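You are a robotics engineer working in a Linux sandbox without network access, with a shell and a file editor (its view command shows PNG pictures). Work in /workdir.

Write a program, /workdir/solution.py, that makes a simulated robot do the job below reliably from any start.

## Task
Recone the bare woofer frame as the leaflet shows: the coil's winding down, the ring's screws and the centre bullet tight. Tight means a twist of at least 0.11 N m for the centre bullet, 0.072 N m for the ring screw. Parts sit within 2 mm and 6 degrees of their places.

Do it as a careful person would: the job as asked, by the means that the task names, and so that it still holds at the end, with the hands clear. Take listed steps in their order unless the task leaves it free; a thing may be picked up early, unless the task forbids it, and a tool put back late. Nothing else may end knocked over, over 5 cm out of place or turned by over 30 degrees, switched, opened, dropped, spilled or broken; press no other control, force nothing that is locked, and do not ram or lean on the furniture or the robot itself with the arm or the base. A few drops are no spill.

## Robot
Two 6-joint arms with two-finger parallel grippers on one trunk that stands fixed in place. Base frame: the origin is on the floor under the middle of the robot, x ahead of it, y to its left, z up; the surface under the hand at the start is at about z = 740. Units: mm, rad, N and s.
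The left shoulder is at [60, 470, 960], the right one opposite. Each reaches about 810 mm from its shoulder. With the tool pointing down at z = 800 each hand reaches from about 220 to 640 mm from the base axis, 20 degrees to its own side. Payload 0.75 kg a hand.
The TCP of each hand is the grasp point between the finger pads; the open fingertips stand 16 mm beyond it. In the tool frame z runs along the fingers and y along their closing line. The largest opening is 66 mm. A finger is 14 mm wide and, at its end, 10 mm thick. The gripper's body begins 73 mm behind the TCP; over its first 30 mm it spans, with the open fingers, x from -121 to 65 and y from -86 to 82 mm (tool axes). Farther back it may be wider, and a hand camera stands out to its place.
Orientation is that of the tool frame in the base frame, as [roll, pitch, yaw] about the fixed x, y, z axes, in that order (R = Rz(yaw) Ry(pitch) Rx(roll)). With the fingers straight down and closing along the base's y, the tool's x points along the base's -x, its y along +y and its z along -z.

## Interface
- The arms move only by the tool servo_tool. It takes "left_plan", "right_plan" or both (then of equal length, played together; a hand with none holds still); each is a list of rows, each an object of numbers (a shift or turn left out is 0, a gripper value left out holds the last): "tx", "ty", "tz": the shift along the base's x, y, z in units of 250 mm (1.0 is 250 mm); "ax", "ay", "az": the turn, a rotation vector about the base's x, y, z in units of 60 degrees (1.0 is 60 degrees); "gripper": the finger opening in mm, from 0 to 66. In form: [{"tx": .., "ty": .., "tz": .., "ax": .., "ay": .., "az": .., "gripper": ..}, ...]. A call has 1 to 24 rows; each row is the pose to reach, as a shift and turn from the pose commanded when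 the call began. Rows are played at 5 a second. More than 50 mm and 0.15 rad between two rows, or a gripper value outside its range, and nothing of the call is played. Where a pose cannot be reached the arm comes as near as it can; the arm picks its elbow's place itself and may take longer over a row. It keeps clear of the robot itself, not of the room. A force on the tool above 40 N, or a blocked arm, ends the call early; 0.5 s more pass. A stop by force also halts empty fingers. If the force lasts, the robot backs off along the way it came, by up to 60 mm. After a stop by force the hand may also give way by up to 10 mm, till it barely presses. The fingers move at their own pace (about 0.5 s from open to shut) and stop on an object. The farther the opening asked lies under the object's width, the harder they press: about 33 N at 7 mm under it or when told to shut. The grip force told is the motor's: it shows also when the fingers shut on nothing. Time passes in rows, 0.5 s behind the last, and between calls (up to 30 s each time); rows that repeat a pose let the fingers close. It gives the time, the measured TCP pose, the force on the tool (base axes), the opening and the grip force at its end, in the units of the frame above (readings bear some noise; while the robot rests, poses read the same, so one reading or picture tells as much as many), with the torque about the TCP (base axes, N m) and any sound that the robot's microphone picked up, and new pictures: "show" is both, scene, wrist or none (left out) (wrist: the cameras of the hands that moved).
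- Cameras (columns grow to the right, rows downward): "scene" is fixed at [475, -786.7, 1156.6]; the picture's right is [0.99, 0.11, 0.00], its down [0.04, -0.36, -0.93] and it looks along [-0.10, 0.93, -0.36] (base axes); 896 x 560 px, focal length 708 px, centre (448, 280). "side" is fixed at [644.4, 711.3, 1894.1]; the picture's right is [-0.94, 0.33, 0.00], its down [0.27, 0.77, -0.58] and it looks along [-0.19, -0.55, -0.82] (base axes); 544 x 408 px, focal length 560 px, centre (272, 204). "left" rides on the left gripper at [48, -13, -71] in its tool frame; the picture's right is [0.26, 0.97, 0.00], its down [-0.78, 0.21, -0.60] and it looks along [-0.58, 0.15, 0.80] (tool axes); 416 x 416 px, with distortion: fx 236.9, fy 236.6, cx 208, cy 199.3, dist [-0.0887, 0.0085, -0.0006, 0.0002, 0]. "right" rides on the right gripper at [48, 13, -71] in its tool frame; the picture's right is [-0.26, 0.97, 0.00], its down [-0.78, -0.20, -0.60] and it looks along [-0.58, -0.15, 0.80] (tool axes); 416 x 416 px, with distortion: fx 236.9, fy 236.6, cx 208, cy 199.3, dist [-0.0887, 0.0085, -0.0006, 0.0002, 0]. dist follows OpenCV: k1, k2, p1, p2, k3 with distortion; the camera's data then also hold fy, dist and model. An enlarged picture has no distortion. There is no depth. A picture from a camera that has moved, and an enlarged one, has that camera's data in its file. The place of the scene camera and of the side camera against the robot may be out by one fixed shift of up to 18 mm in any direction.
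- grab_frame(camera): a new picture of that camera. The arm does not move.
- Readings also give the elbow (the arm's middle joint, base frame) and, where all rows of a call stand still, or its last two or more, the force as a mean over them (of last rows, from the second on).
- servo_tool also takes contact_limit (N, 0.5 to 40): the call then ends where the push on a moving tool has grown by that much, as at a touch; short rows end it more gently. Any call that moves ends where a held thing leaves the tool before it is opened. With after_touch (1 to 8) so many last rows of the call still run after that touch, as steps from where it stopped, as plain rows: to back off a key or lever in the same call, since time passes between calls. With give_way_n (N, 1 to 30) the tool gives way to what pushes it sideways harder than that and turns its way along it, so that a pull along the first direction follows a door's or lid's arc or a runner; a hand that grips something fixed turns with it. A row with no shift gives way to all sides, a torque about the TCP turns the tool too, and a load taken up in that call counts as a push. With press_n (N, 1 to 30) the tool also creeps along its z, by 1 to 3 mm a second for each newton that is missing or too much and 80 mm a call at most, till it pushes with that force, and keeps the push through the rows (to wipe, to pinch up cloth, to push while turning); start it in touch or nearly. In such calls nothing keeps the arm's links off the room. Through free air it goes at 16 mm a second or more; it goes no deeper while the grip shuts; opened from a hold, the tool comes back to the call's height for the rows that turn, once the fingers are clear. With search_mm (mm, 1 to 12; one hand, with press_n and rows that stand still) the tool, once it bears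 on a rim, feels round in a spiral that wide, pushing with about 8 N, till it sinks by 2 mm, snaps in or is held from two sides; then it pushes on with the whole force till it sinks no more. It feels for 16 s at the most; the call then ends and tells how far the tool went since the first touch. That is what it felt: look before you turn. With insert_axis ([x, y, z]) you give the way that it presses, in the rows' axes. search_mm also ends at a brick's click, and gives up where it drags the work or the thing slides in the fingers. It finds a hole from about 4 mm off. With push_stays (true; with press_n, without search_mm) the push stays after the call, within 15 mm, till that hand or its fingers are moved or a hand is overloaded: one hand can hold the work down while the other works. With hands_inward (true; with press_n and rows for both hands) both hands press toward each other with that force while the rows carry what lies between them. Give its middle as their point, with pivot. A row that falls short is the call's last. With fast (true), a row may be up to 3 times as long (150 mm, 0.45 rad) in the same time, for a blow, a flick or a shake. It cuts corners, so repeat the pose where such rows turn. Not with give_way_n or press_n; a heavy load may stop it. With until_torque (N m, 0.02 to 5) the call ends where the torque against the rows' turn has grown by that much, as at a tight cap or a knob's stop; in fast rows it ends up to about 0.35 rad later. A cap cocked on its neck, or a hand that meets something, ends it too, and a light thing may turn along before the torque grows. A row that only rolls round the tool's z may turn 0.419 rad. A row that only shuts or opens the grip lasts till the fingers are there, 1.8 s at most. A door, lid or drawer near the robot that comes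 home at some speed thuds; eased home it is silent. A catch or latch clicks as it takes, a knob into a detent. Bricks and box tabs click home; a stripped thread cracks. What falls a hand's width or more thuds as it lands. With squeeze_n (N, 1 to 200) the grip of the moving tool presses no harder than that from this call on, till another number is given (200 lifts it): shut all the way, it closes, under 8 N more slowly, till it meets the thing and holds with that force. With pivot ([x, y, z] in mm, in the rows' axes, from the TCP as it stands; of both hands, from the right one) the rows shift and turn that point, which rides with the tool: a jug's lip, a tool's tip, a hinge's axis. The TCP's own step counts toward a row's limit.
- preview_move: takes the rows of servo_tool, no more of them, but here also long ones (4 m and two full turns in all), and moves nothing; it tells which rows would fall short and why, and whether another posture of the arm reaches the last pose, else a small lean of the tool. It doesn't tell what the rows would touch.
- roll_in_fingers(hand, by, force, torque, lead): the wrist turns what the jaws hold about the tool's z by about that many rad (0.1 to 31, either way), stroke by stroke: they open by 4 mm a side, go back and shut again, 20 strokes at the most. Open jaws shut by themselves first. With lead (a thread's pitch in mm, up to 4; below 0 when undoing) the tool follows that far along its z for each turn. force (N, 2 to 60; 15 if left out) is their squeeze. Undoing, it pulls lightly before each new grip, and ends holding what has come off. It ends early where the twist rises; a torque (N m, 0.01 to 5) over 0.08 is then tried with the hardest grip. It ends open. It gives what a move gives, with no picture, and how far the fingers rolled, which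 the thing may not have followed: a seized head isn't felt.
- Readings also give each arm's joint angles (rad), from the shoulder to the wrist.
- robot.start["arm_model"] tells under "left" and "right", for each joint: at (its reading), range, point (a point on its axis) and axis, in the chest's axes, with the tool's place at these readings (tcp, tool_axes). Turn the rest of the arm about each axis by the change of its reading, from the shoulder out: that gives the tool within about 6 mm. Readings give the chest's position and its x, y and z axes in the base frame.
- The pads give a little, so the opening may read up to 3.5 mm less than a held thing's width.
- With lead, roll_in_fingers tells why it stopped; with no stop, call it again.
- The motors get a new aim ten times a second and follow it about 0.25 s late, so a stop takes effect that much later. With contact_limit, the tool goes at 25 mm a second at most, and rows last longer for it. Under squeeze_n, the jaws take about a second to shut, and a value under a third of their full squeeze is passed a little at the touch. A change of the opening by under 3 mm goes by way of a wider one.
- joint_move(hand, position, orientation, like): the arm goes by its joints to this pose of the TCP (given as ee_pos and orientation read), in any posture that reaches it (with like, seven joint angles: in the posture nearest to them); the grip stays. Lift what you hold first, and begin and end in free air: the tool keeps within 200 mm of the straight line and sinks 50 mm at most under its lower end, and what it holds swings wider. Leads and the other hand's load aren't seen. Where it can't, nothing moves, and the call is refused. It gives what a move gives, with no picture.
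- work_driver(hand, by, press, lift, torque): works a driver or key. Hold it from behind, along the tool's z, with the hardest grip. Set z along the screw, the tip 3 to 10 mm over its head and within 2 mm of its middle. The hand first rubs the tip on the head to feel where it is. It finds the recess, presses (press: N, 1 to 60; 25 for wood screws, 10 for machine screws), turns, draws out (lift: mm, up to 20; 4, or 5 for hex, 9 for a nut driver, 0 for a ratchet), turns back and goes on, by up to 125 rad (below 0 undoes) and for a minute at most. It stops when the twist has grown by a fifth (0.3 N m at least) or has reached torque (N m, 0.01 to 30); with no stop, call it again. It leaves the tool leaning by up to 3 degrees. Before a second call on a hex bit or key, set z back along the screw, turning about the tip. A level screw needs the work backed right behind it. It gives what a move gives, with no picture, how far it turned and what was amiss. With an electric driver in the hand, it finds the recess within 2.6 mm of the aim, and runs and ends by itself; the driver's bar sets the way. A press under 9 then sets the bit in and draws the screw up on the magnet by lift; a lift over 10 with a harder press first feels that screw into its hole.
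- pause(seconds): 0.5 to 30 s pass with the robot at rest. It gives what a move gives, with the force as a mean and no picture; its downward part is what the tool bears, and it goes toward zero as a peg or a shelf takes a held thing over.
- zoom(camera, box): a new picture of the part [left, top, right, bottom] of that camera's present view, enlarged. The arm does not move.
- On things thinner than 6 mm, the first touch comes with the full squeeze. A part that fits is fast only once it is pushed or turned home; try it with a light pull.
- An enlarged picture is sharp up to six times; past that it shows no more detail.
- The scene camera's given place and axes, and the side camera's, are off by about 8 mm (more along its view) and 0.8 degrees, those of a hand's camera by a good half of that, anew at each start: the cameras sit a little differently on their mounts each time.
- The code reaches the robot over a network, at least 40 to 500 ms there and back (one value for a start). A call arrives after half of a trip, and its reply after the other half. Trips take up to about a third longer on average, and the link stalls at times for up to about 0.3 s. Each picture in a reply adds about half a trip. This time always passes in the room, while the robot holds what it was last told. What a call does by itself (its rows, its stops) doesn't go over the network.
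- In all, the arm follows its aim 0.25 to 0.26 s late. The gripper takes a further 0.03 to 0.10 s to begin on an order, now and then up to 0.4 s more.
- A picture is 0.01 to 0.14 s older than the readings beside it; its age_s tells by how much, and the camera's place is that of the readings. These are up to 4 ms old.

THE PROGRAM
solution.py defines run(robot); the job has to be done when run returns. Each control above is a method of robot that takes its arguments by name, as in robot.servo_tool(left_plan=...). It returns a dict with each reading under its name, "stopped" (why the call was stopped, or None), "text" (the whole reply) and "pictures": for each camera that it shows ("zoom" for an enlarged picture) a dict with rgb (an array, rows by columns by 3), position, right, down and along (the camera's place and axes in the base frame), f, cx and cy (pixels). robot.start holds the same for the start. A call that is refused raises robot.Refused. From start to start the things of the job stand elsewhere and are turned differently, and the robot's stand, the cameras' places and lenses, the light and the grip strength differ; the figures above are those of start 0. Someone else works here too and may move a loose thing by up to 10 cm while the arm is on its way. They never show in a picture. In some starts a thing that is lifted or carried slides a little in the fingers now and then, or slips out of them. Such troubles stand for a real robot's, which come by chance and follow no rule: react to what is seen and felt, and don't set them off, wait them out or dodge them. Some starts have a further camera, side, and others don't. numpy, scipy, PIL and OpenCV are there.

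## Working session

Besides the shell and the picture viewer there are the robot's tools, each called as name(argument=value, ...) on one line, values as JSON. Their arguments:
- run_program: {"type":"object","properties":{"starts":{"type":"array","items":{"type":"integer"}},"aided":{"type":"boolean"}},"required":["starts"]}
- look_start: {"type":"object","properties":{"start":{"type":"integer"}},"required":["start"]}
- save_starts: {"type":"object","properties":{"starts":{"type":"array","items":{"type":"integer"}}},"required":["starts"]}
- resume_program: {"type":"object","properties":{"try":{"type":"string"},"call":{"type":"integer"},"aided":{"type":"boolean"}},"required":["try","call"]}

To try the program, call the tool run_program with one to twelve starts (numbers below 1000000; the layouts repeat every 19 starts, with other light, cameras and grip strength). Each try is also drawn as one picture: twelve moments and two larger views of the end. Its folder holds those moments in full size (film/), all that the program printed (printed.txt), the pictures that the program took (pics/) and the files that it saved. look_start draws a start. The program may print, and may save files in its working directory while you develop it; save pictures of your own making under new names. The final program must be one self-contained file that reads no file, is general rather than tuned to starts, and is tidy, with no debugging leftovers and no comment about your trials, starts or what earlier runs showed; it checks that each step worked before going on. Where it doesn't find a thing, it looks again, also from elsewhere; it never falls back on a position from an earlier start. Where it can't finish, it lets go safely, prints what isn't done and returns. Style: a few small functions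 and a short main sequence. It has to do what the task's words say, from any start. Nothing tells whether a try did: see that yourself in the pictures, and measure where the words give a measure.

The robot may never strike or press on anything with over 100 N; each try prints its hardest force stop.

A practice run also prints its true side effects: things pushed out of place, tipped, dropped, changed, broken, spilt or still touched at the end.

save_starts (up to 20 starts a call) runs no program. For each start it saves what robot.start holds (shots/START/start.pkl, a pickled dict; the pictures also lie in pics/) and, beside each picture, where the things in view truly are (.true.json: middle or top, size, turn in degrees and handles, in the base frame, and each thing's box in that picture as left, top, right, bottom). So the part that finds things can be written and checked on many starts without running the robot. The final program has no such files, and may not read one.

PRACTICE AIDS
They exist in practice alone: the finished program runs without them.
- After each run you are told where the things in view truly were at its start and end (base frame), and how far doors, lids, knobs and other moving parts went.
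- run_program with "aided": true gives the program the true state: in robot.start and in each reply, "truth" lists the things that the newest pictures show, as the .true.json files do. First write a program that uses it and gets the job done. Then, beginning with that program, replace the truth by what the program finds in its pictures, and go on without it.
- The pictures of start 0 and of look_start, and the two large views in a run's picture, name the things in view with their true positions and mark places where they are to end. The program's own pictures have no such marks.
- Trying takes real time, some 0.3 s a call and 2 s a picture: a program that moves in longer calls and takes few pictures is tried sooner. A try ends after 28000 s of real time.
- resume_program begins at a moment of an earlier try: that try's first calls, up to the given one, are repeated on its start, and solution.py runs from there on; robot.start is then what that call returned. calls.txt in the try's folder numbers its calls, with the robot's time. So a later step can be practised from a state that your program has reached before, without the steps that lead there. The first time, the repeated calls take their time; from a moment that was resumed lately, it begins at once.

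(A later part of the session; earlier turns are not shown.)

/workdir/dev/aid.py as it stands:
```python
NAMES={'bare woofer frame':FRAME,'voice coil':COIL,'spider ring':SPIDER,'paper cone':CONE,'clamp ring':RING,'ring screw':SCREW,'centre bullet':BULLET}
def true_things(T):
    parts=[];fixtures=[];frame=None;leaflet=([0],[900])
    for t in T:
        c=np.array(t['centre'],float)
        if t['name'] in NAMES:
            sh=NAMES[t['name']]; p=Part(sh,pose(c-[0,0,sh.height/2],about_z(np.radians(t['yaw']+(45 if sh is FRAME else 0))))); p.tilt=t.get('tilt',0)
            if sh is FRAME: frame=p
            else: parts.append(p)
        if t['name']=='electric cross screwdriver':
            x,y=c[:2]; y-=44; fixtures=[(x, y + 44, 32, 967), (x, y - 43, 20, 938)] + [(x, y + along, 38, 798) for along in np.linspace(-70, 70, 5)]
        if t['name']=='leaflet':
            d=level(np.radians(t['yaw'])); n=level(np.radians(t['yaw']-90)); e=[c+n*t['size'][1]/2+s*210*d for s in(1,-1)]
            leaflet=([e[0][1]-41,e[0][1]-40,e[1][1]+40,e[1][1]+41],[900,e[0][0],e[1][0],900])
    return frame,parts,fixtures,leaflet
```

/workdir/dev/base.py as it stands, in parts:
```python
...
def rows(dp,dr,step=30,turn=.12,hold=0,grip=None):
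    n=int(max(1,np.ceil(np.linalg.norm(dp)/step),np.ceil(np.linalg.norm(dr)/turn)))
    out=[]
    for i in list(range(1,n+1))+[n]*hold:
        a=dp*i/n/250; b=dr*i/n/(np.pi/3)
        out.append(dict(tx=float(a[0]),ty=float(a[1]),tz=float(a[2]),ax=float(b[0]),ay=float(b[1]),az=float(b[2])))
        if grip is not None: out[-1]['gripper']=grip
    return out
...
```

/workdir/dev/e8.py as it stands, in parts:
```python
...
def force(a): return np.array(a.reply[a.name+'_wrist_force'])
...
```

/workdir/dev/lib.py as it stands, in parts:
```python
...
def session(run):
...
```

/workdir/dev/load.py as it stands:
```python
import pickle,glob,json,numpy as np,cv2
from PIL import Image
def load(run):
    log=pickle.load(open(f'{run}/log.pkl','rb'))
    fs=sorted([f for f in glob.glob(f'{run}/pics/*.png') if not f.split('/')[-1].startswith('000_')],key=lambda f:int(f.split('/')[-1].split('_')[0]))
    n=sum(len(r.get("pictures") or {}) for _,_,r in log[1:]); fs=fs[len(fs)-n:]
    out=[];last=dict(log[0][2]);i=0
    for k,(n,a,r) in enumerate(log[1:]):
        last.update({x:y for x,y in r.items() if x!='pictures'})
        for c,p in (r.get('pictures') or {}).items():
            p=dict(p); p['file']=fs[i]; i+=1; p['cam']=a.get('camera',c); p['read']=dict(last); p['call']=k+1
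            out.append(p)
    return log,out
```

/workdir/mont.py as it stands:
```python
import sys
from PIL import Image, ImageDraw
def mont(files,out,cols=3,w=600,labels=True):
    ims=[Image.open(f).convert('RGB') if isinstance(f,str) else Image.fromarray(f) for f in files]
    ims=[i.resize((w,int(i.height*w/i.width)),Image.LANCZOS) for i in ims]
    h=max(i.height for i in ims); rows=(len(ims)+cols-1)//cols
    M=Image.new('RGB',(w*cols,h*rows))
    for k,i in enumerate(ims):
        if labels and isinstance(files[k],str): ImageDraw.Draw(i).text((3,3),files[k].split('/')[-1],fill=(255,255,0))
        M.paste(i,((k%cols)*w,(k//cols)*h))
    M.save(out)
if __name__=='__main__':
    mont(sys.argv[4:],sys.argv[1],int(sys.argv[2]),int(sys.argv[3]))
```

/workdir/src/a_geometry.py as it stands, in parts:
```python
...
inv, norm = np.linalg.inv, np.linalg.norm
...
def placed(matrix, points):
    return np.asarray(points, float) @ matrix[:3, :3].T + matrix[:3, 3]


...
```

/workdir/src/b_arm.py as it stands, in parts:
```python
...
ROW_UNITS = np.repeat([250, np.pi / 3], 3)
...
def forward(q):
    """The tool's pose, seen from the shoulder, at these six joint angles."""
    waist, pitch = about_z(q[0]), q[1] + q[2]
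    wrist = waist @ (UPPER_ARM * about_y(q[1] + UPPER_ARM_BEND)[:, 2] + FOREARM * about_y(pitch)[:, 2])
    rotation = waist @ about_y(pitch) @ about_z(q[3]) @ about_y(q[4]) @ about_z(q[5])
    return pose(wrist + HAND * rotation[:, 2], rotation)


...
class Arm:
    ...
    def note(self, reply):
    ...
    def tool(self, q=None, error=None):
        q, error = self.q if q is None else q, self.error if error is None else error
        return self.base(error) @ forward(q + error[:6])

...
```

```bash
cd /workdir; cat > dev/jl.py <<'E'
# jl.py run first last : joint-level listing of calls
exec(open('/workdir/dev/lib.py').read())
log,arms,F,V,tags=session(sys.argv[1])
for c in range(int(sys.argv[2]),int(sys.argv[3])+1):
    n,k,r=log[c]
    if n in('zoom','grab_frame'): continue
    a=arms['left' if 'left_plan' in k or k.get('hand')=='left' else 'right']; a.note(r); rows=k.get(a.name+'_plan',[{}]); last=np.array([rows[-1].get(x,0) for x in('tx','ty','tz','ax','ay','az')])*ROW_UNITS
    print(c,n[:5],a.name[0],len(rows),last[:3].round(1),last[5].round(2),'g',rows[-1].get('gripper'),'|',placed(a.tool(),[0,0,16]).round(1),'q',(a.q*1000).round().astype(int),'lag',(a.lag*1000).round().astype(int),'F',a.force.round().astype(int),'M',np.round(r[a.name+'_moment'],2),a.opening,'STOP'*bool(r['stopped']))
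E
python3 dev/jl.py 026_start5 218 246; python3 dev/jl.py 026_start1 226 246
```

```text
218 servo r 4 [ -1.7  -1.3 -46.7] -0.03 g None | [327.1  13.9 831.6] q [ 1081   823   992   -49  1357 -1789] lag [ 4 19  5  2 -3  0] F [ 1 -2  5] M [-0.22  0.03  0.  ] 18.8 
219 joint r 1 [0. 0. 0.] 0.0 g None | [326.4  12.9 827.3] q [ 1081   829   995   -49  1355 -1788] lag [ 0 16  6 -2  0  0] F [0 0 4] M [0.05 0.05 0.  ] 18.8 
220 servo r 2 [-0.   1.2 -7. ] 0.0 g None | [326.2  12.5 820.1] q [ 1081   843   995   -49  1349 -1789] lag [ 0 14  2 -1 -5  0] F [-1 -2  4] M [-0.34  0.22 -0.01] 18.8 
221 servo r 2 [ 0.   1.3 -3.4] 0.0 g None | [326.   12.1 814.8] q [ 1081   853   993   -49  1346 -1789] lag [ 1 17 -3 -1 -5  0] F [ -6 -13   3] M [-0.34  0.21 -0.04] 18.8 
222 servo r 2 [ 0.1  1.4 -0.8] 0.0 g None | [326.7  14.9 814.8] q [ 1082   851   996   -49  1331 -1788] lag [-1 17 -2  2 -2  0] F [ -6 -11   3] M [-0.17 -0.02  0.  ] 18.8 
223 servo r 2 [-0.2  0.2 -0.7] 0.0 g None | [326.8  15.3 814.5] q [ 1082   852   996   -48  1328 -1788] lag [-2 15  4  3 -5  0] F [-1  0  4] M [-0.42  0.1   0.  ] 18.8 
224 servo r 2 [-0.2 -0.  -0.6] 0.0 g None | [326.9  15.4 814.2] q [ 1082   855   991   -47  1332 -1789] lag [ 0 15  3  2 -5  0] F [-1 -2  4] M [-0.36  0.11  0.01] 18.8 
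225 servo r 2 [-0.3 -0.1 -0.4] 0.0 g None | [326.7  15.3 813.8] q [ 1082   855   993   -47  1331 -1789] lag [ 1 14  3  3 -5  0] F [ 0 -2  4] M [-0.38  0.08  0.02] 18.8 
227 servo r 11 [0. 0. 0.] -3.6 g 18.6 | [325.5  15.9 812. ] q [1084  857  995  -46 1326 1802] lag [ 0 12  0  0  4  0] F [-4 -8  1] M [ 0.28 -0.11  0.07] 18.7 
228 servo r 11 [0. 0. 0.] 3.59 g 18.6 | [326.9  14.7 812. ] q [ 1081   857   995   -46  1328 -1777] lag [ 0 16  6  3 -3  0] F [0 1 4] M [-0.28  0.01 -0.02] 18.8 
230 servo r 11 [0. 0. 0.] -3.6 g 18.6 | [322.3  17.3 811.8] q [1089  856  997  -41 1326 1815] lag [-3 14  3 -3  0  0] F [-2 -2  3] M [0.07 0.12 0.01] 18.7 
231 servo r 12 [0. 0. 0.] 3.6 g 18.6 | [330.3  12.9 811.9] q [ 1075   857   994   -49  1328 -1782] lag [ 5 16  0 -1  5  0] F [ -3 -11   2] M [ 0.34 -0.17 -0.06] 19.0 
233 servo r 2 [0. 0. 0.] 0.0 g 0.0 | [326.6  15.2 811.9] q [ 1082   857   995   -46  1326 -1785] lag [ 2 18 10  1 -4  0] F [4 6 6] M [-0.3   0.09  0.  ] 7.6 
234 servo r 11 [0. 0. 0.] -3.6 g 0.0 | [325.2  14.9 811.8] q [1084  856  998  -47 1328  -46] lag [ 0  0 -3 -2  3  0] F [-3 -5 -1] M [ 0.24 -0.03 -0.03] 7.6 STOP
235 servo r 7 [0. 0. 0.] 1.74 g 18.6 | [324.   15.9 817.6] q [ 1077   869   953   -22  1379 -1802] lag [ 1 20 -4  3  4  0] F [-10 -19   1] M [ 0.24 -0.26  0.06] 18.9 
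237 servo r 2 [0. 0. 0.] 0.0 g 0.0 | [324.3  16.1 817.7] q [ 1076   871   949   -18  1382 -1811] lag [-3 16 -1  2  2  0] F [ -7 -10   2] M [ 0.07 -0.16 -0.02] 8.0 
238 servo r 11 [0. 0. 0.] -3.59 g 0.0 | [326.5  14.6 817.2] q [1091  873  947  -72 1385 1801] lag [ 0 16 -7  3  5  0] F [-11 -21   0] M [ 0.32 -0.29  0.08] 7.9 
239 servo r 11 [0. 0. 0.] 3.58 g 18.6 | [323.9  16.3 817.8] q [ 1078   873   945   -23  1386 -1796] lag [-1 16 -5  2  2  0] F [-10 -17   1] M [ 0.14 -0.14  0.03] 18.8 
241 servo r 2 [0. 0. 0.] 0.0 g 0.0 | [324.1  16.3 817.7] q [ 1077   875   941   -21  1389 -1800] lag [-1 15 -2  3  0  0] F [ -7 -11   2] M [-0.02 -0.12 -0.03] 7.3 
242 servo r 11 [0. 0. 0.] -3.59 g 0.0 | [326.4  15.1 816.8] q [1092  874  946  -71 1383 1813] lag [ 0 15 -7  0  6  0] F [-11 -21   0] M [ 0.44 -0.2   0.03] 7.4 
243 servo r 12 [0. 0. 0.] 3.59 g 18.6 | [324.6  16.3 817.9] q [ 1076   874   942   -20  1387 -1796] lag [ 2 14 -8  2  5  0] F [-11 -22   0] M [ 0.29 -0.23  0.01] 18.1 
245 servo r 2 [0. 0. 0.] 0.0 g 0.0 | [324.6  16.4 818.1] q [ 1076   876   938   -20  1392 -1803] lag [-1 18  2  3 -2  0] F [-4 -6  4] M [-0.22 -0.02  0.  ] 7.6 
246 servo r 11 [0. 0. 0.] -3.59 g 0.0 | [326.4  15.2 816.6] q [1092  875  945  -71 1383 1814] lag [ 1 19 -5 -3  5  0] F [-10 -20   1] M [ 0.41 -0.06  0.  ] 7.5 
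226 servo l 2 [ 1.1 -0.2 -8.3] 0.0 g None | [315.8 142.1 822.1] q [ -902   415  1772    -7   957 -1782] lag [ 1 15 -1  0 -6  0] F [-4  4  5] M [0.36 0.26 0.  ] 19.0 
227 servo l 2 [ 1.4 -0.5 -4.3] 0.0 g None | [316.7 142.1 817.7] q [ -900   424  1774    -6   944 -1781] lag [ 1 13  0  1 -6  0] F [-2  2  5] M [0.36 0.31 0.03] 19.0 
228 servo l 2 [ 0.9 -0.4 -2.1] 0.0 g None | [318.9 141.3 816. ] q [ -901   428  1774     2   933 -1784] lag [-1 17  3  2 -6  0] F [-1  2  6] M [0.3  0.35 0.03] 19.0 
229 servo l 2 [-0.1 -0.1 -1.3] 0.0 g None | [319.2 140.8 815.4] q [ -900   429  1774     0   929 -1782] lag [-2 17  6  2 -6  0] F [1 0 6] M [0.32 0.34 0.02] 19.0 
230 servo l 2 [-0.2  0.2 -1. ] 0.0 g None | [319.  140.9 813.5] q [ -900   433  1776     0   924 -1789] lag [ 1 16  5 -1 -6  0] F [0 0 6] M [ 0.39  0.27 -0.04] 19.0 
232 servo l 11 [0. 0. 0.] -3.6 g 18.6 | [321.2 143.8 812.8] q [-895  435 1774    7  930  548] lag [ 0 -5  6 -3 -6  0] F [ 5 -6  1] M [ 0.37  0.22 -0.1 ] 19.0 STOP
233 servo l 8 [0. 0. 0.] 2.34 g 18.6 | [319.3 144.3 816.3] q [ -904   437  1757    22   967 -1799] lag [ 1 14 -6 -3  5  0] F [-7  8  2] M [-0.28 -0.3  -0.1 ] 19.0 
235 servo l 11 [0. 0. 0.] -3.6 g 18.6 | [319.8 143.9 813. ] q [-888  440 1767  -15  945 1812] lag [ 1  7 -5 -1  5  0] F [-5  6  0] M [-0.3  -0.29 -0.01] 19.0 
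236 servo l 12 [0. 0. 0.] 3.6 g 18.6 | [320.9 144.7 816.1] q [ -902   442  1749    25   975 -1810] lag [ -1  17 -10   2   6   0] F [-10  13   2] M [-0.4  -0.18  0.02] 19.0 
238 servo l 2 [0. 0. 0.] 0.0 g 0.0 | [321.5 144.2 816.4] q [ -902   443  1747    26   975 -1817] lag [-1 15 -6 -2  0  0] F [-6  9  3] M [ 0.08 -0.06 -0.03] 8.2 
239 servo l 11 [0. 0. 0.] -3.6 g 0.0 | [316.5 139.7 815.4] q [-899  437 1761  -18  952 1803] lag [ 6 24 14  0  5  0] F [ 0 -5  7] M [-0.3  -0.23  0.02] 8.2 
240 servo l 11 [0. 0. 0.] 3.59 g 18.6 | [320.7 144.8 816.2] q [ -903   439  1754    27   969 -1804] lag [ 0 14 -8  1  5  0] F [-8 10  1] M [-0.33 -0.21 -0.01] 19.1 
242 servo l 2 [0. 0. 0.] 0.0 g 0.0 | [320.8 144.5 816.7] q [ -903   440  1750    26   974 -1810] lag [ 0 19 -7  0  6  0] F [-9 11  2] M [-0.4  -0.3   0.01] 7.9 
243 servo l 11 [0. 0. 0.] -3.6 g 0.0 | [317.4 141.1 815.7] q [-894  435 1764  -20  951 1819] lag [ 3 15  5 -3  4  0] F [-2  0  4] M [-0.19 -0.3  -0.05] 7.9 
244 servo l 12 [0. 0. 0.] 3.61 g 18.6 | [319.9 144.5 816.1] q [ -902   442  1750    22   976 -1797] lag [  3  16 -11  -2   6   0] F [-11  12   1] M [-0.31 -0.29 -0.1 ] 18.9 
246 servo l 2 [0. 0. 0.] 0.0 g 0.0 | [320.5 144.1 816.3] q [ -902   442  1750    22   974 -1808] lag [ 4 18  0 -3  2  0] F [-6  4  4] M [-0.06 -0.14 -0.1 ] 7.8 
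```

```bash
cd /workdir; for s in 6 8; do echo "== $s"; sed -n '/> take_stance/,$p' runs/026_start$s/out.txt | grep -v '^      c' | grep -v "roll [0-9]* -" | grep -v '^    grip' | cut -c1-190 | sed 's/until_torque/T/; s/stopped in row \([0-9]*\).*/\1/' | paste -sd' ' | sed 's/    roll/\nroll/g' ; done
```

```text
== 6
> take_stance 239 t 377.2 w 479 cpu 31 bullet   fit watch_woofer/s frame [242] [ 0.04 -0.11  0.  ] [ 0.   0.  -0.1] 0.77 at [ 414.  -114.1  776. ] true [415.0, -112.0, 776.0] y-92 t0   fit watch_woofer frame [242, 243] [ 0.06 -0.02  0.  ] [ 0.   0.  -0.1] 0.8 at [ 413.7 -113.3  776. ] true [415.0, -112.0, 776.0] y-92 t0 < take_stance right sweep 3.6 span 514 tilt 2 STATE 0 ['[414.0, -112.0, 807.0] y65 t0', '[415.0, -112.0, 776.0] y-92 t0'] 
roll 253 3.6 3.59 {'T': 0.03} tw 0.03 [ 414.08 -113.72  815.19] [-3.5 -3.4  3. ] 33.6 STATE 0.0 ['[414.0, -112.0, 807.0] y65 t0', '[415.0, -112.0, 776.0] y-92 t0'] 
roll 256 3.6 3.581 {'T': 0.06} tw 0.05 [ 413.54 -113.39  814.49] [3.5 3.4 2.6] 33.6 STATE 0.0 ['[414.0, -112.0, 807.0] y65 t0', '[415.0, -112.0, 776.0] y-92 t0'] 
roll 260 3.6 3.583 {'T': 0.06} tw 0.02 [ 413.59 -113.35  813.89] [-3.2 -4.3  0.1] 21.7 STATE 3.6 ['[414.0, -112.0, 807.0] y-141 t0', '[414.0, -112.0, 776.0] y-92 t0'] 
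roll 264 3.6 3.59 {'T': 0.06} tw -0.02 [ 412.28 -112.75  812.7 ] [0.8 1.8 1.8] 21.5 STATE 7.2 ['[414.0, -112.0, 806.0] y14 t0', '[414.0, -112.0, 776.0] y-93 t0'] 
roll 268 3.6 3.587 {'T': 0.06} tw -0.10 [ 412.26 -112.52  812.29] [5.2 5.5 1.4] 21.5 STATE 10.8 ['[414.0, -112.0, 806.0] y166 t0', '[414.0, -112.0, 776.0] y-94 t0'] 
roll 272 3.6 3.584 {'T': 0.06} tw -0.02 [ 411.73 -113.62  812.01] [-4.2 -4.1 -0.2] 21.6 STATE 14.3 ['[413.0, -113.0, 805.0] y-44 t0', '[413.0, -113.0, 776.0] y-94 t0'] 
roll 276 3.6 3.583 {'T': 0.06} tw 0.00 [ 411.7  -113.3   811.61] [-7.2 -5.   0.4] 21.6 STATE 17.9 ['[413.0, -113.0, 804.0] y107 t0', '[413.0, -113.0, 776.0] y-94 t0'] 
roll 280 3.6 3.589 {'T': 0.06} tw -0.02 [ 411.91 -113.82  811.01] [-7.2 -7.3 -0.4] 21.4 STATE 21.5 ['[413.0, -113.0, 804.0] y-103 t0', '[413.0, -113.0, 776.0] y-94 t0']     !! 284 ['11 
roll 284 3.6 3.472 {'T': 0.06} tw 0.26 [ 411.43 -113.43  810.61] [8.2 7.2 1.3] 21.6 STATE 25.0 ['[413.0, -113.0, 803.0] y54 t0', '[413.0, -113.0, 776.0] y-95 t0']     !! 288 ['4 
roll 288 3.6 0.08 {'T': 0.06} tw 0.22 [ 411.04 -113.3   816.09] [6.5 7.4 2.3] 22.1 STATE 25.1 ['[413.0, -113.0, 803.0] y61 t0', '[413.0, -113.0, 776.0] y-96 t0']     !! 292 ['4 
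roll 292 3.6 0.057 {'T': 0.06} tw 0.17 [ 411.   -113.47  816.1 ] [6.2 6.6 3.5] 22.1 STATE 25.1 ['[413.0, -113.0, 803.0] y61 t0', '[413.0, -113.0, 776.0] y-96 t0']     !! 296 ['4 
roll 296 0.8 0.098 {'T': 0.08} tw 0.21 [ 410.6  -113.13  816.  ] [6.  8.1 2.1] 22.1 STATE 25.2 ['[413.0, -113.0, 803.0] y56 t0', '[413.0, -113.0, 776.0] y-96 t0']     !! 300 ['4 
roll 300 0.8 0.078 {'T': 0.1} tw 0.17 [ 410.45 -113.2   815.99] [2.2 1.4 1.4] 22.3 STATE 25.3 ['[413.0, -113.0, 803.0] y59 t0', '[413.0, -113.0, 776.0] y-96 t0']     !! 304 ['5 
roll 304 0.8 0.697 {'T': 0.12} tw 0.31 [ 408.09 -111.72  816.03] [7.4 7.8 3. ] 21.6 STATE 26.0 ['[410.0, -112.0, 803.0] y37 t0', '[410.0, -112.0, 776.0] y-107 t0']     !! 308 ['5 
roll 308 0.8 0.791 {'T': 0.15} tw 0.01 [ 408.16 -110.07  816.22] [7.4 6.5 1.8] 21.5 STATE 26.8 ['[410.0, -109.0, 803.0] y3 t0', '[410.0, -109.0, 776.0] y-139 t0'] 
roll 312 0.8 0.782 {'T': 0.2} tw -0.31 [ 408.25 -107.77  817.41] [-0.8  0.3 -0.2] 21.5 STATE 27.6 ['[409.0, -106.0, 803.0] y-27 t0', '[409.0, -106.0, 776.0] y-170 t0'] 
roll 316 0.8 0.778 {'T': 0.3} tw -0.35 [ 408.99 -108.18  817.61] [5.8 7.  2.9] 21.4 STATE 28.3 ['[409.0, -105.0, 803.0] y-58 t0', '[409.0, -105.0, 776.0] y160 t0']     !! 320 ['5 
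roll 320 0.8 0.418 {'T': 0.12, 'press_n': 10} tw 0.20 [ 411.01 -105.67  816.53] [-7.7 -7.5  1.8] 21.5 STATE 28.8 ['[410.0, -102.0, 803.0] y-69 t0', '[410.0, -102.0, 776.0] y144 t0']     !! 324 ['5 
roll 324 0.8 0.126 {'T': 0.15, 'press_n': 10} tw 0.19 [ 412.46 -101.72  816.38] [4.4 5.4 0.2] 21.4 STATE 28.9 ['[412.0, -100.0, 803.0] y-80 t0', '[412.0, -100.0, 776.0] y134 t0']     !! 328 ['5 
roll 328 0.8 0.628 {'T': 0.2, 'press_n': 10} tw 0.20 [413.49 -99.29 815.05] [7.9 7.9 1.3] 21.2 STATE 29.5 ['[414.0, -97.0, 803.0] y-108 t0', '[414.0, -97.0, 776.0] y109 t0'] 
roll 332 0.8 0.785 {'T': 0.3, 'press_n': 10} tw -0.31 [417.88 -93.89 813.97] [ 9.7  8.2 12.3] 22.0 STATE 30.3 ['[418.0, -93.0, 803.0] y-132 t0', '[418.0, -93.0, 776.0] y85 t0']     !! 336 ['4 
roll 336 0.8 0.054 {'T': 0.1} tw 0.13 [414.91 -94.73 807.78] [-1.1 -0.4  0.4] 21.5 STATE 30.4 ['[417.0, -94.0, 803.0] y-136 t0', '[417.0, -94.0, 776.0] y69 t0'] END t 548.9 w 741
== 8
> take_stance 301 t 572.0 w 618 cpu 45 bullet   fit watch_woofer/s frame [304] [ 0.01 -0.04  0.  ] [ 0.  0. -0.] 0.81 at [365.5 -76.7 776. ] true [365.0, -76.0, 776.0] y85 t0   fit watch_woofer frame [304, 305] [-0.42  0.33  0.  ] [ 0.  0. -0.] 0.84 at [365.6 -76.4 776. ] true [365.0, -76.0, 776.0] y85 t0 < take_stance right sweep 3.6 span 508 tilt 2 STATE 0 ['[365.0, -76.0, 807.0] y110 t0', '[365.0, -76.0, 776.0] y85 t0'] 
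roll 314 3.6 3.597 {'T': 0.03} tw -0.06 [365.   -76.89 817.05] [-0.2 -1.2  3.6] 33.3 STATE 0.0 ['[365.0, -76.0, 807.0] y110 t0', '[365.0, -76.0, 776.0] y85 t0'] 
roll 317 3.6 3.568 {'T': 0.06} tw -0.06 [363.96 -76.8  815.93] [-5.4 -6.3  2.5] 33.3 STATE 0.0 ['[365.0, -76.0, 807.0] y110 t0', '[365.0, -76.0, 776.0] y85 t0'] 
roll 321 3.6 3.579 {'T': 0.06} tw -0.07 [365.75 -77.84 815.15] [-0.5 -1.4  2.9] 21.3 STATE 3.6 ['[365.0, -76.0, 807.0] y-97 t0', '[365.0, -76.0, 776.0] y84 t0'] 
roll 325 3.6 3.587 {'T': 0.06} tw -0.11 [365.14 -77.52 814.14] [-1.6 -2.4  2.5] 21.6 STATE 7.2 ['[365.0, -77.0, 806.0] y54 t0', '[365.0, -77.0, 776.0] y84 t0'] 
roll 329 3.6 3.592 {'T': 0.06} tw -0.05 [365.26 -78.28 813.87] [2.2 1.  3.5] 21.8 STATE 10.8 ['[364.0, -77.0, 805.0] y-156 t0', '[364.0, -77.0, 776.0] y84 t0'] 
roll 333 3.6 3.594 {'T': 0.06} tw 0.01 [365.18 -78.41 812.99] [-6.  -8.6  0.4] 21.6 STATE 14.4 ['[364.0, -77.0, 805.0] y-6 t0', '[364.0, -77.0, 776.0] y84 t0'] 
roll 337 3.6 3.578 {'T': 0.06} tw 0.04 [364.62 -77.91 812.36] [-7.3 -9.3 -0.7] 21.9 STATE 17.9 ['[364.0, -77.0, 804.0] y145 t0', '[364.0, -77.0, 776.0] y84 t0'] 
roll 341 3.6 3.585 {'T': 0.06} tw 0.00 [364.49 -77.8  811.84] [-0.4  0.5  0. ] 21.5 STATE 21.5 ['[364.0, -77.0, 804.0] y-65 t0', '[364.0, -77.0, 776.0] y84 t0']     !! 345 ['11 
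roll 345 3.6 3.41 {'T': 0.06} tw 0.30 [362.63 -76.9  811.55] [2.3 2.6 1.4] 21.8 STATE 24.9 ['[362.0, -75.0, 803.0] y96 t0', '[362.0, -75.0, 776.0] y80 t0']     !! 349 ['4 
roll 349 3.6 0.075 {'T': 0.06} tw 0.15 [363.86 -77.38 816.89] [-3.3 -4.6 -2.1] 21.9 STATE 25.0 ['[362.0, -75.0, 803.0] y108 t0', '[362.0, -75.0, 776.0] y79 t0']     !! 353 ['5 
roll 353 3.6 0.248 {'T': 0.06} tw 0.03 [363.7  -76.48 816.79] [5.  8.1 2.3] 21.7 STATE 25.2 ['[361.0, -73.0, 803.0] y100 t0', '[361.0, -73.0, 776.0] y69 t0']     !! 357 ['5 
roll 357 0.8 0.616 {'T': 0.08} tw 0.26 [363.49 -77.12 816.75] [5.5 7.6 1.5] 21.6 STATE 25.9 ['[360.0, -71.0, 803.0] y79 t0', '[360.0, -71.0, 776.0] y64 t0']     !! 361 ['5 
roll 361 0.8 0.137 {'T': 0.1} tw 0.20 [362.8  -77.89 816.84] [-4.2 -3.5 -0.3] 22.1 STATE 26.0 ['[357.0, -73.0, 803.0] y75 t0', '[357.0, -73.0, 776.0] y62 t0']     !! 365 ['5 
roll 365 0.8 0.22 {'T': 0.12} tw -0.02 [363.64 -76.57 816.51] [3.2 5.4 0.9] 21.2 STATE 26.2 ['[355.0, -69.0, 803.0] y62 t0', '[355.0, -69.0, 776.0] y48 t0']     !! 369 ['5 
roll 369 0.8 0.492 {'T': 0.15} tw 0.04 [367.54 -81.65 816.76] [5.3 7.3 1.7] 0.0 STATE 26.7 ['[353.0, -69.0, 803.0] y63 t0', '[353.0, -69.0, 776.0] y49 t0'] 
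roll 373 0.8 0.8 {'T': 0.2} tw -0.00 [368.92 -83.08 816.63] [2.4 1.6 1.1] 0.0 STATE 27.5 ['[345.0, -73.0, 803.0] y59 t0', '[345.0, -73.0, 776.0] y45 t0'] 
roll 377 0.8 0.801 {'T': 0.3} tw 0.02 [367.93 -82.15 816.81] [1.6 2.6 0. ] 0.0 STATE 28.3 ['[341.0, -73.0, 803.0] y58 t0', '[341.0, -73.0, 776.0] y44 t0']     !! 381 ['5 
roll 381 0.8 0.742 {'T': 0.12, 'press_n': 10} tw 0.07 [368.69 -79.97 802.63] [-0.9 -2.4  1.1] 0.0 STATE 29.1 ['[339.0, -73.0, 803.0] y57 t0', '[339.0, -73.0, 776.0] y44 t0'] 
roll 385 0.8 0.803 {'T': 0.15, 'press_n': 10} tw 0.01 [375.67 -79.19 794.41] [6.8 3.4 8. ] 0.0 STATE 29.9 ['[333.0, -99.0, 803.0] y105 t0', '[334.0, -99.0, 776.0] y90 t0'] 
roll 389 0.8 0.798 {'T': 0.2, 'press_n': 10} tw -0.15 [363.92 -70.56 786.1 ] [ 2.7  9.1 17.1] 0.0 STATE 30.7 ['[351.0, -104.0, 803.0] y129 t0', '[351.0, -104.0, 776.0] y115 t0']     !! 393 ['5 
roll 393 0.8 0.26 {'T': 0.3, 'press_n': 10} tw 0.07 [369.16 -75.86 779.02] [ 1.1 -1.1 -0.1] 0.0 STATE 30.9 ['[349.0, -100.0, 803.0] y126 t0', '[349.0, -100.0, 776.0] y112 t0']     !! 397 ['5 
roll 397 0.8 0.446 {'T': 0.1} tw -0.05 [368.22 -75.29 780.15] [ 2.7  3.6 -0.2] 0.1 STATE 31.4 ['[348.0, -101.0, 803.0] y132 t0', '[348.0, -100.0, 776.0] y118 t0'] END t 773.0 w 906
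```

```bash
cd /workdir; python3 dev/jl.py 026_start6 279 309; python3 - <<'E'
exec(open('/workdir/dev/lib.py').read())
log,arms,F,V,tags=session('026_start5')
for c in (231,234,235): print(log[c][2]['text'][:900]); print({k:v for k,v in log[c][2].items() if k.startswith('right') }); print()
E
```

```text
279 servo r 2 [0. 0. 0.] 0.0 g 0.0 | [ 412.3 -114.1  811.1] q [  791   688  1321     1  1157 -1798] lag [ 0  6  8 -1 -2  0] F [6 5 3] M [-0.05  0.12 -0.03] 21.6 
280 servo r 11 [0. 0. 0.] -3.6 g 0.0 | [ 411.9 -113.8  811. ] q [ 791  689 1320    4 1158 1791] lag [ 0  8 -4 -2  8  0] F [-7 -7  0] M [ 0.52 -0.38  0.02] 21.4 
281 servo r 12 [0. 0. 0.] 3.61 g 33.0 | [ 412.4 -114.4  810.8] q [  791   688  1322     1  1156 -1799] lag [ 2 -1 -2 -4  3  0] F [-2 -3 -1] M [ 0.26 -0.08 -0.07] 32.7 
283 servo r 2 [0. 0. 0.] 0.0 g 0.0 | [ 412.5 -114.8  811. ] q [  791   689  1321    -1  1159 -1806] lag [ 0 10  3 -3  0  0] F [0 0 3] M [ 0.06  0.09 -0.02] 21.6 
284 servo r 11 [0. 0. 0.] -3.6 g 0.0 | [ 411.4 -113.4  810.6] q [ 793  690 1321    3 1157 1666] lag [ 3  1 10  0  2  0] F [8 7 1] M [ 0.03 -0.2  -0.26] 21.6 STOP
285 servo r 11 [0. 0. 0.] 3.48 g 33.0 | [ 411.2 -113.7  816.2] q [  797   711  1263    -8  1236 -1808] lag [ 1 15 -2 -1 -4  0] F [-6 -6  3] M [-0.19  0.26 -0.02] 32.5 
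287 servo r 2 [0. 0. 0.] 0.0 g 0.0 | [ 411.4 -113.7  816.1] q [  798   710  1264    -9  1234 -1821] lag [ 0 21  3 -4 -1  0] F [-4 -4  5] M [ 0.    0.15 -0.11] 22.1 
288 servo r 11 [0. 0. 0.] -3.6 g 0.0 | [ 411.  -113.3  816.1] q [  798   711  1264    -8  1234 -1741] lag [ 0  5 10 -4  3  0] F [6 7 2] M [ 0.22 -0.11 -0.22] 22.1 STOP
289 servo r 3 [0. 0. 0.] 0.08 g 33.0 | [ 411.  -113.3  816.1] q [  798   711  1263    -8  1234 -1835] lag [-2  3  1  2 -1  0] F [-1  1  1] M [-0.08 -0.01  0.04] 33.1 
291 servo r 2 [0. 0. 0.] 0.0 g 0.0 | [ 411.  -113.5  816.1] q [  798   710  1264    -8  1234 -1835] lag [-2  5  6 -1 -3  0] F [3 5 2] M [-0.14  0.19 -0.03] 22.2 
292 servo r 11 [0. 0. 0.] -3.59 g 0.0 | [ 411.  -113.5  816.1] q [  800   711  1263   -13  1235 -1778] lag [ 0 10 11  2  3  0] F [6 7 4] M [ 0.04 -0.28 -0.16] 22.1 STOP
293 servo r 3 [0. 0. 0.] 0.04 g 33.0 | [ 410.4 -113.1  816. ] q [  799   710  1265    -7  1234 -1830] lag [-3  1  2  4 -2  0] F [1 3 1] M [-0.19 -0.02  0.06] 33.2 
295 servo r 2 [0. 0. 0.] 0.0 g 0.0 | [ 410.4 -113.3  816. ] q [  798   710  1265    -7  1233 -1831] lag [-2  0  4 -2 -2  0] F [3 5 1] M [-0.08  0.15 -0.1 ] 22.1 
296 servo r 5 [0. 0. 0.] -0.8 g 0.0 | [ 410.6 -113.1  816. ] q [  800   710  1266   -12  1232 -1733] lag [-2  4  9  2  2  0] F [6 8 2] M [-0.03 -0.21 -0.2 ] 22.1 STOP
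297 servo r 3 [0. 0. 0.] 0.08 g 33.0 | [ 410.  -112.7  815.9] q [  799   709  1267    -6  1231 -1838] lag [-2 -5 -1  3  0  0] F [ 1  2 -1] M [-0.1  -0.06  0.03] 33.1 
299 servo r 2 [0. 0. 0.] 0.0 g 0.0 | [ 410.  -112.9  815.9] q [  799   709  1266    -6  1232 -1839] lag [-1 -1  5 -1 -2  0] F [4 5 1] M [-0.08  0.13 -0.04] 22.2 
300 servo r 5 [0. 0. 0.] -0.8 g 0.0 | [ 410.5 -113.2  816. ] q [  799   709  1266    -8  1232 -1762] lag [2 8 6 3 7 0] F [2 1 1] M [ 0.28 -0.53 -0.15] 22.3 STOP
301 servo r 3 [0. 0. 0.] 0.06 g 33.0 | [ 410.1 -112.9  815.9] q [  799   709  1267    -6  1231 -1844] lag [ 0  0 -3  2  1  0] F [-3 -3 -1] M [ 0.01 -0.14  0.02] 33.2 
303 servo r 2 [0. 0. 0.] 0.0 g 0.0 | [ 410.1 -113.1  815.9] q [  799   709  1268    -6  1230 -1845] lag [ 1  2  7 -2 -3  0] F [7 6 2] M [-0.1   0.26  0.02] 22.1 
304 servo r 5 [0. 0. 0.] -0.8 g 0.0 | [ 408.1 -111.7  816. ] q [  809   708  1269   -18  1232 -1148] lag [ 1  5 10  1 -2  0] F [7 8 3] M [-0.2  -0.04 -0.3 ] 21.6 STOP
305 servo r 4 [0. 0. 0.] 0.67 g 33.0 | [ 407.4 -111.5  816. ] q [  804   708  1268    -4  1234 -1834] lag [ 0  4 -3  2  0  0] F [-4 -4  0] M [-0.02 -0.07  0.01] 32.7 
307 servo r 2 [0. 0. 0.] 0.0 g 0.0 | [ 407.3 -111.9  816.1] q [  802   708  1269     0  1235 -1846] lag [-2  4  3  2  3  0] F [0 2 1] M [ 0.1  -0.24 -0.06] 21.9 
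308 servo r 5 [0. 0. 0.] -0.8 g 0.0 | [ 408.2 -110.1  816.2] q [  811   708  1268   -19  1228 -1055] lag [ 2 -1  7 -3 -4  0] F [7 6 2] M [-0.15  0.31 -0.02] 21.5 STOP
309 servo r 4 [0. 0. 0.] 0.76 g 33.0 | [ 406.9 -109.8  817.2] q [  807   709  1263    -3  1238 -1819] lag [ -3  10 -11   3   5   0] F [-14 -13  -1] M [ 0.19 -0.35  0.04] 32.6 
clock: 486.7
left_ee_pos: [232.0, 393.9, 1053.5]
left_orientation: [-3.121, 0.325, 1.7]
left_wrist_force: [0.3, -0.2, 0.2]
left_moment: [-0.05, 0.01, 0.05]
left_gripper_width: 66.1
left_finger_force: 0.1
left_joint angles: [0.073, -0.641, 0.0, 2.189, 0.321, 1.548, -1.372]
left_elbow: [-71.7, 480.8, 1237.4]
right_ee_pos: [328.2, 6.3, 828.5]
right_orientation: [3.094, -0.038, -0.271]
right_wrist_force: [-3.3, -10.7, 1.7]
right_moment: [0.34, -0.17, -0.06]
right_gripper_width: 19.0
right_finger_force: 0.3
right_joint angles: [1.075, 0.857, 0.0, 0.995, -0.051, 1.326, -1.782]
right_elbow: [188.0, -235.8, 1113.0]
right joints allow a turn about the tool's z of: [4.712, -1.222]
chest position: [-0.1, 0.1, 959.8]
chest axes: [[1.0, 0.0, 0.0], [0.0, 1.0, 0.0], [0.0, 0.0, 1.0]]
{'right_ee_pos': [328.2, 6.3, 828.5], 'right_orientation': [3.094, -0.038, -0.271], 'right_wrist_force': [-3.3, -10.7, 1.7], 'right_moment': [0.34, -0.17, -0.06], 'right_gripper_width': 19.0, 'right_finger_force': 0.3, 'right_joint angles': [1.075, 0.857, 0.0, 0.995, -0.051, 1.326, -1.782], 'right_elbow': [188.0, -235.8, 1113.0], "right joints allow a turn about the tool's z of": [4.712, -1.222]}

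clock: 491.6
left_ee_pos: [232.0, 393.9, 1053.5]
left_orientation: [-3.121, 0.325, 1.7]
left_wrist_force: [0.0, 0.3, -1.1]
left_moment: [0.01, -0.07, 0.01]
left_gripper_width: 66.1
left_finger_force: 0.0
left_joint angles: [0.073, -0.641, 0.0, 2.189, 0.321, 1.548, -1.372]
left_elbow: [-71.7, 480.8, 1237.4]
right_ee_pos: [323.2, 8.3, 828.4]
right_orientation: [-3.098, -0.042, -2.0]
right_wrist_force: [-2.7, -5.4, -1.1]
right_moment: [0.24, -0.03, -0.03]
right_gripper_width: 7.6
right_finger_force: 32.7
right_joint angles: [1.084, 0.857, 0.0, 0.995, -0.047, 1.33, -0.045]
right_elbow: [182.5, -233.8, 1111.0]
right joints allow a turn about the tool's z of: [2.967, -2.967]
chest position: [-0.1, 0.1, 959.8]
chest axes: [[1.0, 0.0, 0.0], [0.0, 1.0, 0.0], [0.0, 0.0, 1.0]]
stopped in row 7 (right hand): the torque grew by the amount asked; the commanded pose is now the measured one
{'right_ee_pos': [323.2, 8.3, 828.4], 'right_orientation': [-3.098, -0.042, -2.0], 'right_wrist_force': [-2.7, -5.4, -1.1], 'right_moment': [0.24, -0.03, -0.03], 'right_gripper_width': 7.6, 'right_finger_force': 32.7, 'right_joint angles': [1.084, 0.857, 0.0, 0.995, -0.047, 1.33, -0.045], 'right_elbow': [182.5, -233.8, 1111.0], "right joints allow a turn about the tool's z of": [2.967, -2.967]}

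clock: 493.9
left_ee_pos: [232.0, 393.9, 1053.5]
left_orientation: [-3.121, 0.325, 1.7]
left_wrist_force: [-1.0, 0.0, -0.5]
left_moment: [0.01, 0.03, 0.04]
left_gripper_width: 66.1
left_finger_force: 0.1
left_joint angles: [0.073, -0.641, 0.0, 2.189, 0.321, 1.548, -1.372]
left_elbow: [-71.7, 480.8, 1237.4]
right_ee_pos: [322.5, 9.2, 834.1]
right_orientation: [3.079, -0.007, -0.257]
right_wrist_force: [-9.5, -18.7, 1.3]
right_moment: [0.24, -0.26, 0.06]
right_gripper_width: 18.9
right_finger_force: 0.0
right_joint angles: [1.079, 0.871, 0.0, 0.951, -0.023, 1.379, -1.801]
right_elbow: [185.5, -235.5, 1106.3]
right joints allow a turn about the tool's z of: [4.887, -1.222]
chest position: [-0.1, 0.1, 959.8]
chest axes: [[1.0, 0.0, 0.0], [0.0, 1.0, 0.0], [0.0, 0.0, 1.0]]
{'right_ee_pos': [322.5, 9.2, 834.1], 'right_orientation': [3.079, -0.007, -0.257], 'right_wrist_force': [-9.5, -18.7, 1.3], 'right_moment': [0.24, -0.26, 0.06], 'right_gripper_width': 18.9, 'right_finger_force': 0.0, 'right_joint angles': [1.079, 0.871, 0.0, 0.951, -0.023, 1.379, -1.801], 'right_elbow': [185.5, -235.5, 1106.3], "right joints allow a turn about the tool's z of": [4.887, -1.222]}
```

```bash
cd /workdir; python3 - <<'E'
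exec(open('/workdir/dev/lib.py').read())
np.set_printoptions(precision=4,suppress=True)
log,arms,F,V,tags=session('026_start5'); a=arms['right']
for c in (230,231,233,234,235,237,238,239):
    r=log[c][1]['right_plan'][-1]; v=np.array([r['ax'],r['ay'],r['az']]); a.note(log[c][2]); R=Rotation.from_euler('xyz',log[c][2]['right_orientation']).as_matrix()
    print(c,v/max(norm(v),1e-9)*np.sign(-v[2]),'meas',R[:,2],forward(a.q)[:3,2],repr(log[c][2]['stopped']))
E
```

```text
230 [ 0.0273 -0.04   -0.9988] meas [ 0.018  -0.0509 -0.9985] [ 0.018  -0.0509 -0.9985] None
231 [ 0.0273 -0.04   -0.9988] meas [ 0.0238 -0.056  -0.9981] [ 0.0238 -0.056  -0.9981] None
233 [0. 0. 0.] meas [ 0.022  -0.0531 -0.9983] [ 0.022  -0.0531 -0.9983] None
234 [ 0.0273 -0.04   -0.9988] meas [ 0.0222 -0.0563 -0.9982] [ 0.0222 -0.0563 -0.9982] 'stopped in row 7 (right hand): the torque grew by the amount asked; the commanded pose is now the measured one'
235 [ 0.0222 -0.0563 -0.9982] meas [-0.0091 -0.0623 -0.998 ] [-0.0091 -0.0623 -0.998 ] None
237 [0. 0. 0.] meas [-0.0126 -0.0613 -0.998 ] [-0.0126 -0.0613 -0.998 ] None
238 [ 0.0222 -0.0563 -0.9982] meas [ 0.0339 -0.0873 -0.9956] [ 0.0339 -0.0873 -0.9956] None
239 [ 0.0222 -0.0563 -0.9982] meas [-0.0093 -0.0654 -0.9978] [-0.0093 -0.0654 -0.9978] None
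```

```bash
cd /workdir
for s in 2 7; do echo "== $s"; sed -n '/> plan/,/> take_stance/p' runs/026_start$s/out.txt | grep -v '^      c' | grep -v 'fit find' | cut -c1-170 | head -48; done
```

```text
== 2
> plan 113 t 240.6 w 288 cpu 30
< plan right [ 391. -110.  744.] tilt 24 span 385 place 0
> pick 113 t 240.6 w 289 cpu 31 right
  fit pick ring [116] [ 1.62 -1.19  0.  ] [ 0.   0.  -0.4] 0.71 at [ 393. -111.  744.] true [387.0, -117.0, 744.0] y-52 t0
  fit pick ring [118] [ 0.07 -0.18  0.  ] [ 0.   0.  -0.1] 0.79 at [ 393.  -111.2  744. ] true [387.0, -117.0, 744.0] y-52 t0
    grip 126 15.6 18.1
    grip 127 15.4 33.0
    !! 128 ['stopped in row 6 (right hand): the held thing left the tool; the commanded pose is now the measured one']
< TROUBLE pick the ring slipped out of the fingers
> survey 132 t 276.2 w 319 cpu 31
< survey [('cone', [466.0, 341.0, 757.0]), ('spider', [326.0, 329.0, 754.0]), ('coil', [503.0, 125.0, 760.0]), ('ring', [395.0, -109.0, 744.0]), ('bullet', [520.0, 186.0,
> plan 149 t 309.6 w 358 cpu 36
< plan right [ 395. -109.  744.] tilt 24 span 432 place 0
> pick 149 t 309.6 w 358 cpu 37 right
  fit pick ring [155] [1.27 1.1  0.  ] [ 0.   0.  -0.3] 0.71 at [ 396.1 -108.3  744. ] true [391.0, -115.0, 744.0] y-55 t0
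  fit pick ring [157] [-0.08 -0.45  0.  ] [ 0.   0.  -0.2] 0.84 at [ 396.  -108.7  744. ] true [391.0, -115.0, 744.0] y-55 t0
    grip 165 15.6 19.0
    grip 166 15.3 32.8
  fit gauge_grip ring [168] [1.06 0.86 1.14] [ 0.  -0.1 -0.7] 0.91 at [ 397.3 -107.5  775.4] true [394.0, -113.0, 775.0] y-56 t0
> insert 169 t 343.9 w 390 cpu 37 right
  fit watch_woofer/s frame [172] [ 0.01 -0.03  0.  ] [ 0.   0.  -0.1] 0.82 at [371.4 119.8 776. ] true [371.0, 114.0, 776.0] y-177 t0
  fit watch_woofer frame [172, 173] [ 0.21 -0.26  0.  ] [ 0.  0. -0.] 0.75 at [371.5 119.8 776. ] true [371.0, 114.0, 776.0] y-177 t0
  fit gauge_grip ring [176, 177] [-0.04  0.31 -0.74] [ 1.2 -1.9  0.5] 0.79 at [369.8 121.7 834.9] true [370.0, 116.0, 834.0] y-87 t3
> lower 184 t 360.7 w 415 cpu 38 right
< lower 0.04
> check_seated 194 t 372.9 w 432 cpu 38 right ring
  fit check_seated frame [194] [1.14 0.99 0.  ] [0.  0.  0.2] 0.61 at [372.6 120.8 779. ] true [371.0, 114.0, 776.0] y-177 t0
  fit check_seated ring [195, 196] [-0.78 -0.27  0.32] [-0.  -0.2  0.2] 0.7 at [371.8 120.5 809.3] true [372.0, 115.0, 809.0] y-87 t0
> plan 197 t 372.9 w 435 cpu 38
< plan left [470. 217. 749.] tilt 0 span 482 place 1
> pick 197 t 372.9 w 438 cpu 41 left
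  fit pick screw [202] [-0.24 -0.18  0.  ] [0. 0. 0.] 0.75 at [469.8 216.8 749. ] true [471.0, 210.0, 749.0] y-37 t0
  fit pick screw [204] [ 0.11 -0.    0.  ] [0. 0. 0.] 0.79 at [469.9 216.8 749. ] true [471.0, 210.0, 749.0] y-37 t0
    grip 209 7.8 21.5
    grip 210 7.8 21.6
  fit gauge_grip screw [212] [ 0.32 -0.38  0.  ] [-1.8 -0.5 -0. ] 0.98 at [471.7 216.3 779.5] true [473.0, 209.0, 779.0] y-38 t1
> insert 213 t 402.1 w 466 cpu 42 left
  fit watch_woofer/s frame [216] [-0.17 -0.2   0.  ] [ 0.   0.  -4.5] 0.59 at [371.6 121.1 779. ] true [371.0, 114.0, 776.0] y-177 t0
  fit watch_woofer frame [216, 217] [-0.99  0.17  0.  ] [0. 0. 0.] 0.6 at [371.6 120.9 779. ] true [371.0, 114.0, 776.0] y-177 t0
  fit gauge_grip screw [220] [ 0.18  0.33 -0.  ] [-0.2  0.3  0. ] 0.86 at [416.7 173.1 838.4] true [417.0, 167.0, 838.0] y41 t1
> lower 228 t 419.4 w 488 cpu 42 left
< lower -0.39
> take_stance 238 t 431.3 w 506 cpu 42 screw
== 7
> plan 107 t 235.4 w 276 cpu 30
< plan right [ 397. -326.  744.] tilt 0 span 316 place 0
> pick 107 t 235.4 w 276 cpu 30 right
  fit pick ring [110] [ 0.82 -0.63  0.  ] [ 0.  0. -0.] 0.94 at [ 397.8 -326.2  744. ] true [401.0, -321.0, 744.0] y-98 t0
  fit pick ring [112] [-0.12 -0.37  0.  ] [ 0.   0.  -0.1] 0.91 at [ 397.7 -326.6  744. ] true [401.0, -321.0, 744.0] y-98 t0
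    grip 118 15.4 20.1
    grip 119 15.4 19.8
  fit gauge_grip ring [121] [ 1.59 -0.61  0.07] [-0.7  0.  -1.1] 0.89 at [ 398.  -327.8  773.9] true [402.0, -323.0, 774.0] y-99 t0
> insert 122 t 262.7 w 303 cpu 31 right
    !! 122 ['stopped in row 7 (right hand): the held thing left the tool; the commanded pose is now the measured one']
< TROUBLE insert the ring slipped out of the fingers
> survey 126 t 271.0 w 310 cpu 31
< survey [('cone', [477.0, 175.0, 762.0]), ('spider', [338.0, 227.0, 754.0]), ('coil', [492.0, 63.0, 760.0]), ('ring', [365.0, -394.0, 744.0]), ('bullet', [479.0, -98.0, 
> plan 143 t 305.3 w 346 cpu 34
< plan right [ 365. -394.  744.] tilt 0 span 319 place 0
> pick 143 t 305.3 w 347 cpu 35 right
  fit pick ring [149] [ 0.65 -1.91  0.  ] [ 0.   0.  -0.3] 0.71 at [ 365.7 -396.2  744. ] true [369.0, -391.0, 744.0] y-102 t0
  fit pick ring [151] [0.12 0.17 0.  ] [ 0.   0.  -0.3] 0.87 at [ 365.8 -396.   744. ] true [369.0, -391.0, 744.0] y-102 t0
    grip 156 15.7 19.1
    grip 157 15.4 33.2
  fit gauge_grip ring [159] [1.43 0.48 0.21] [-0.5 -0.8 -1.1] 0.95 at [ 366.8 -395.1  774.9] true [371.0, -390.0, 774.0] y-104 t0
> insert 160 t 334.4 w 375 cpu 35 right
  fit watch_woofer/s frame [163] [ 0.01 -0.07  0.  ] [ 0.  0. -0.] 0.84 at [350.9 -51.7 776. ] true [351.0, -48.0, 776.0] y91 t0
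  fit watch_woofer frame [163, 164] [-0.22 -0.36  0.  ] [ 0.  0. -0.] 0.84 at [350.9 -51.7 776. ] true [351.0, -48.0, 776.0] y91 t0
  fit gauge_grip ring [167, 168] [0. 0. 0.] [0. 0. 0.] 0.0 at [353.1 -51.  834.2] true [354.0, -47.0, 825.0] y-89 t3
> lower 175 t 352.8 w 404 cpu 36 right
< lower 4.39
    !! 179 ['stopped in row 4 (right hand): the held thing left the tool; the commanded pose is now the measured one']
< TROUBLE insert the ring slipped out of the fingers
> survey 183 t 363.7 w 418 cpu 36
< survey [('cone', [477.0, 175.0, 763.0]), ('spider', [338.0, 226.0, 754.0]), ('coil', [492.0, 63.0, 760.0]), ('bullet', [479.0, -98.0, 777.0]), ('screw', [294.0, 114.0, 
> survey 236 t 475.0 w 526 cpu 46
< survey [('cone', [477.0, 175.0, 763.0]), ('spider', [338.0, 226.0, 754.0]), ('coil', [492.0, 63.0, 760.0]), ('bullet', [479.0, -100.0, 777.0]), ('screw', [294.0, 114.0,
STOP the ring is not to be seen
END t 607.0 w 650
```

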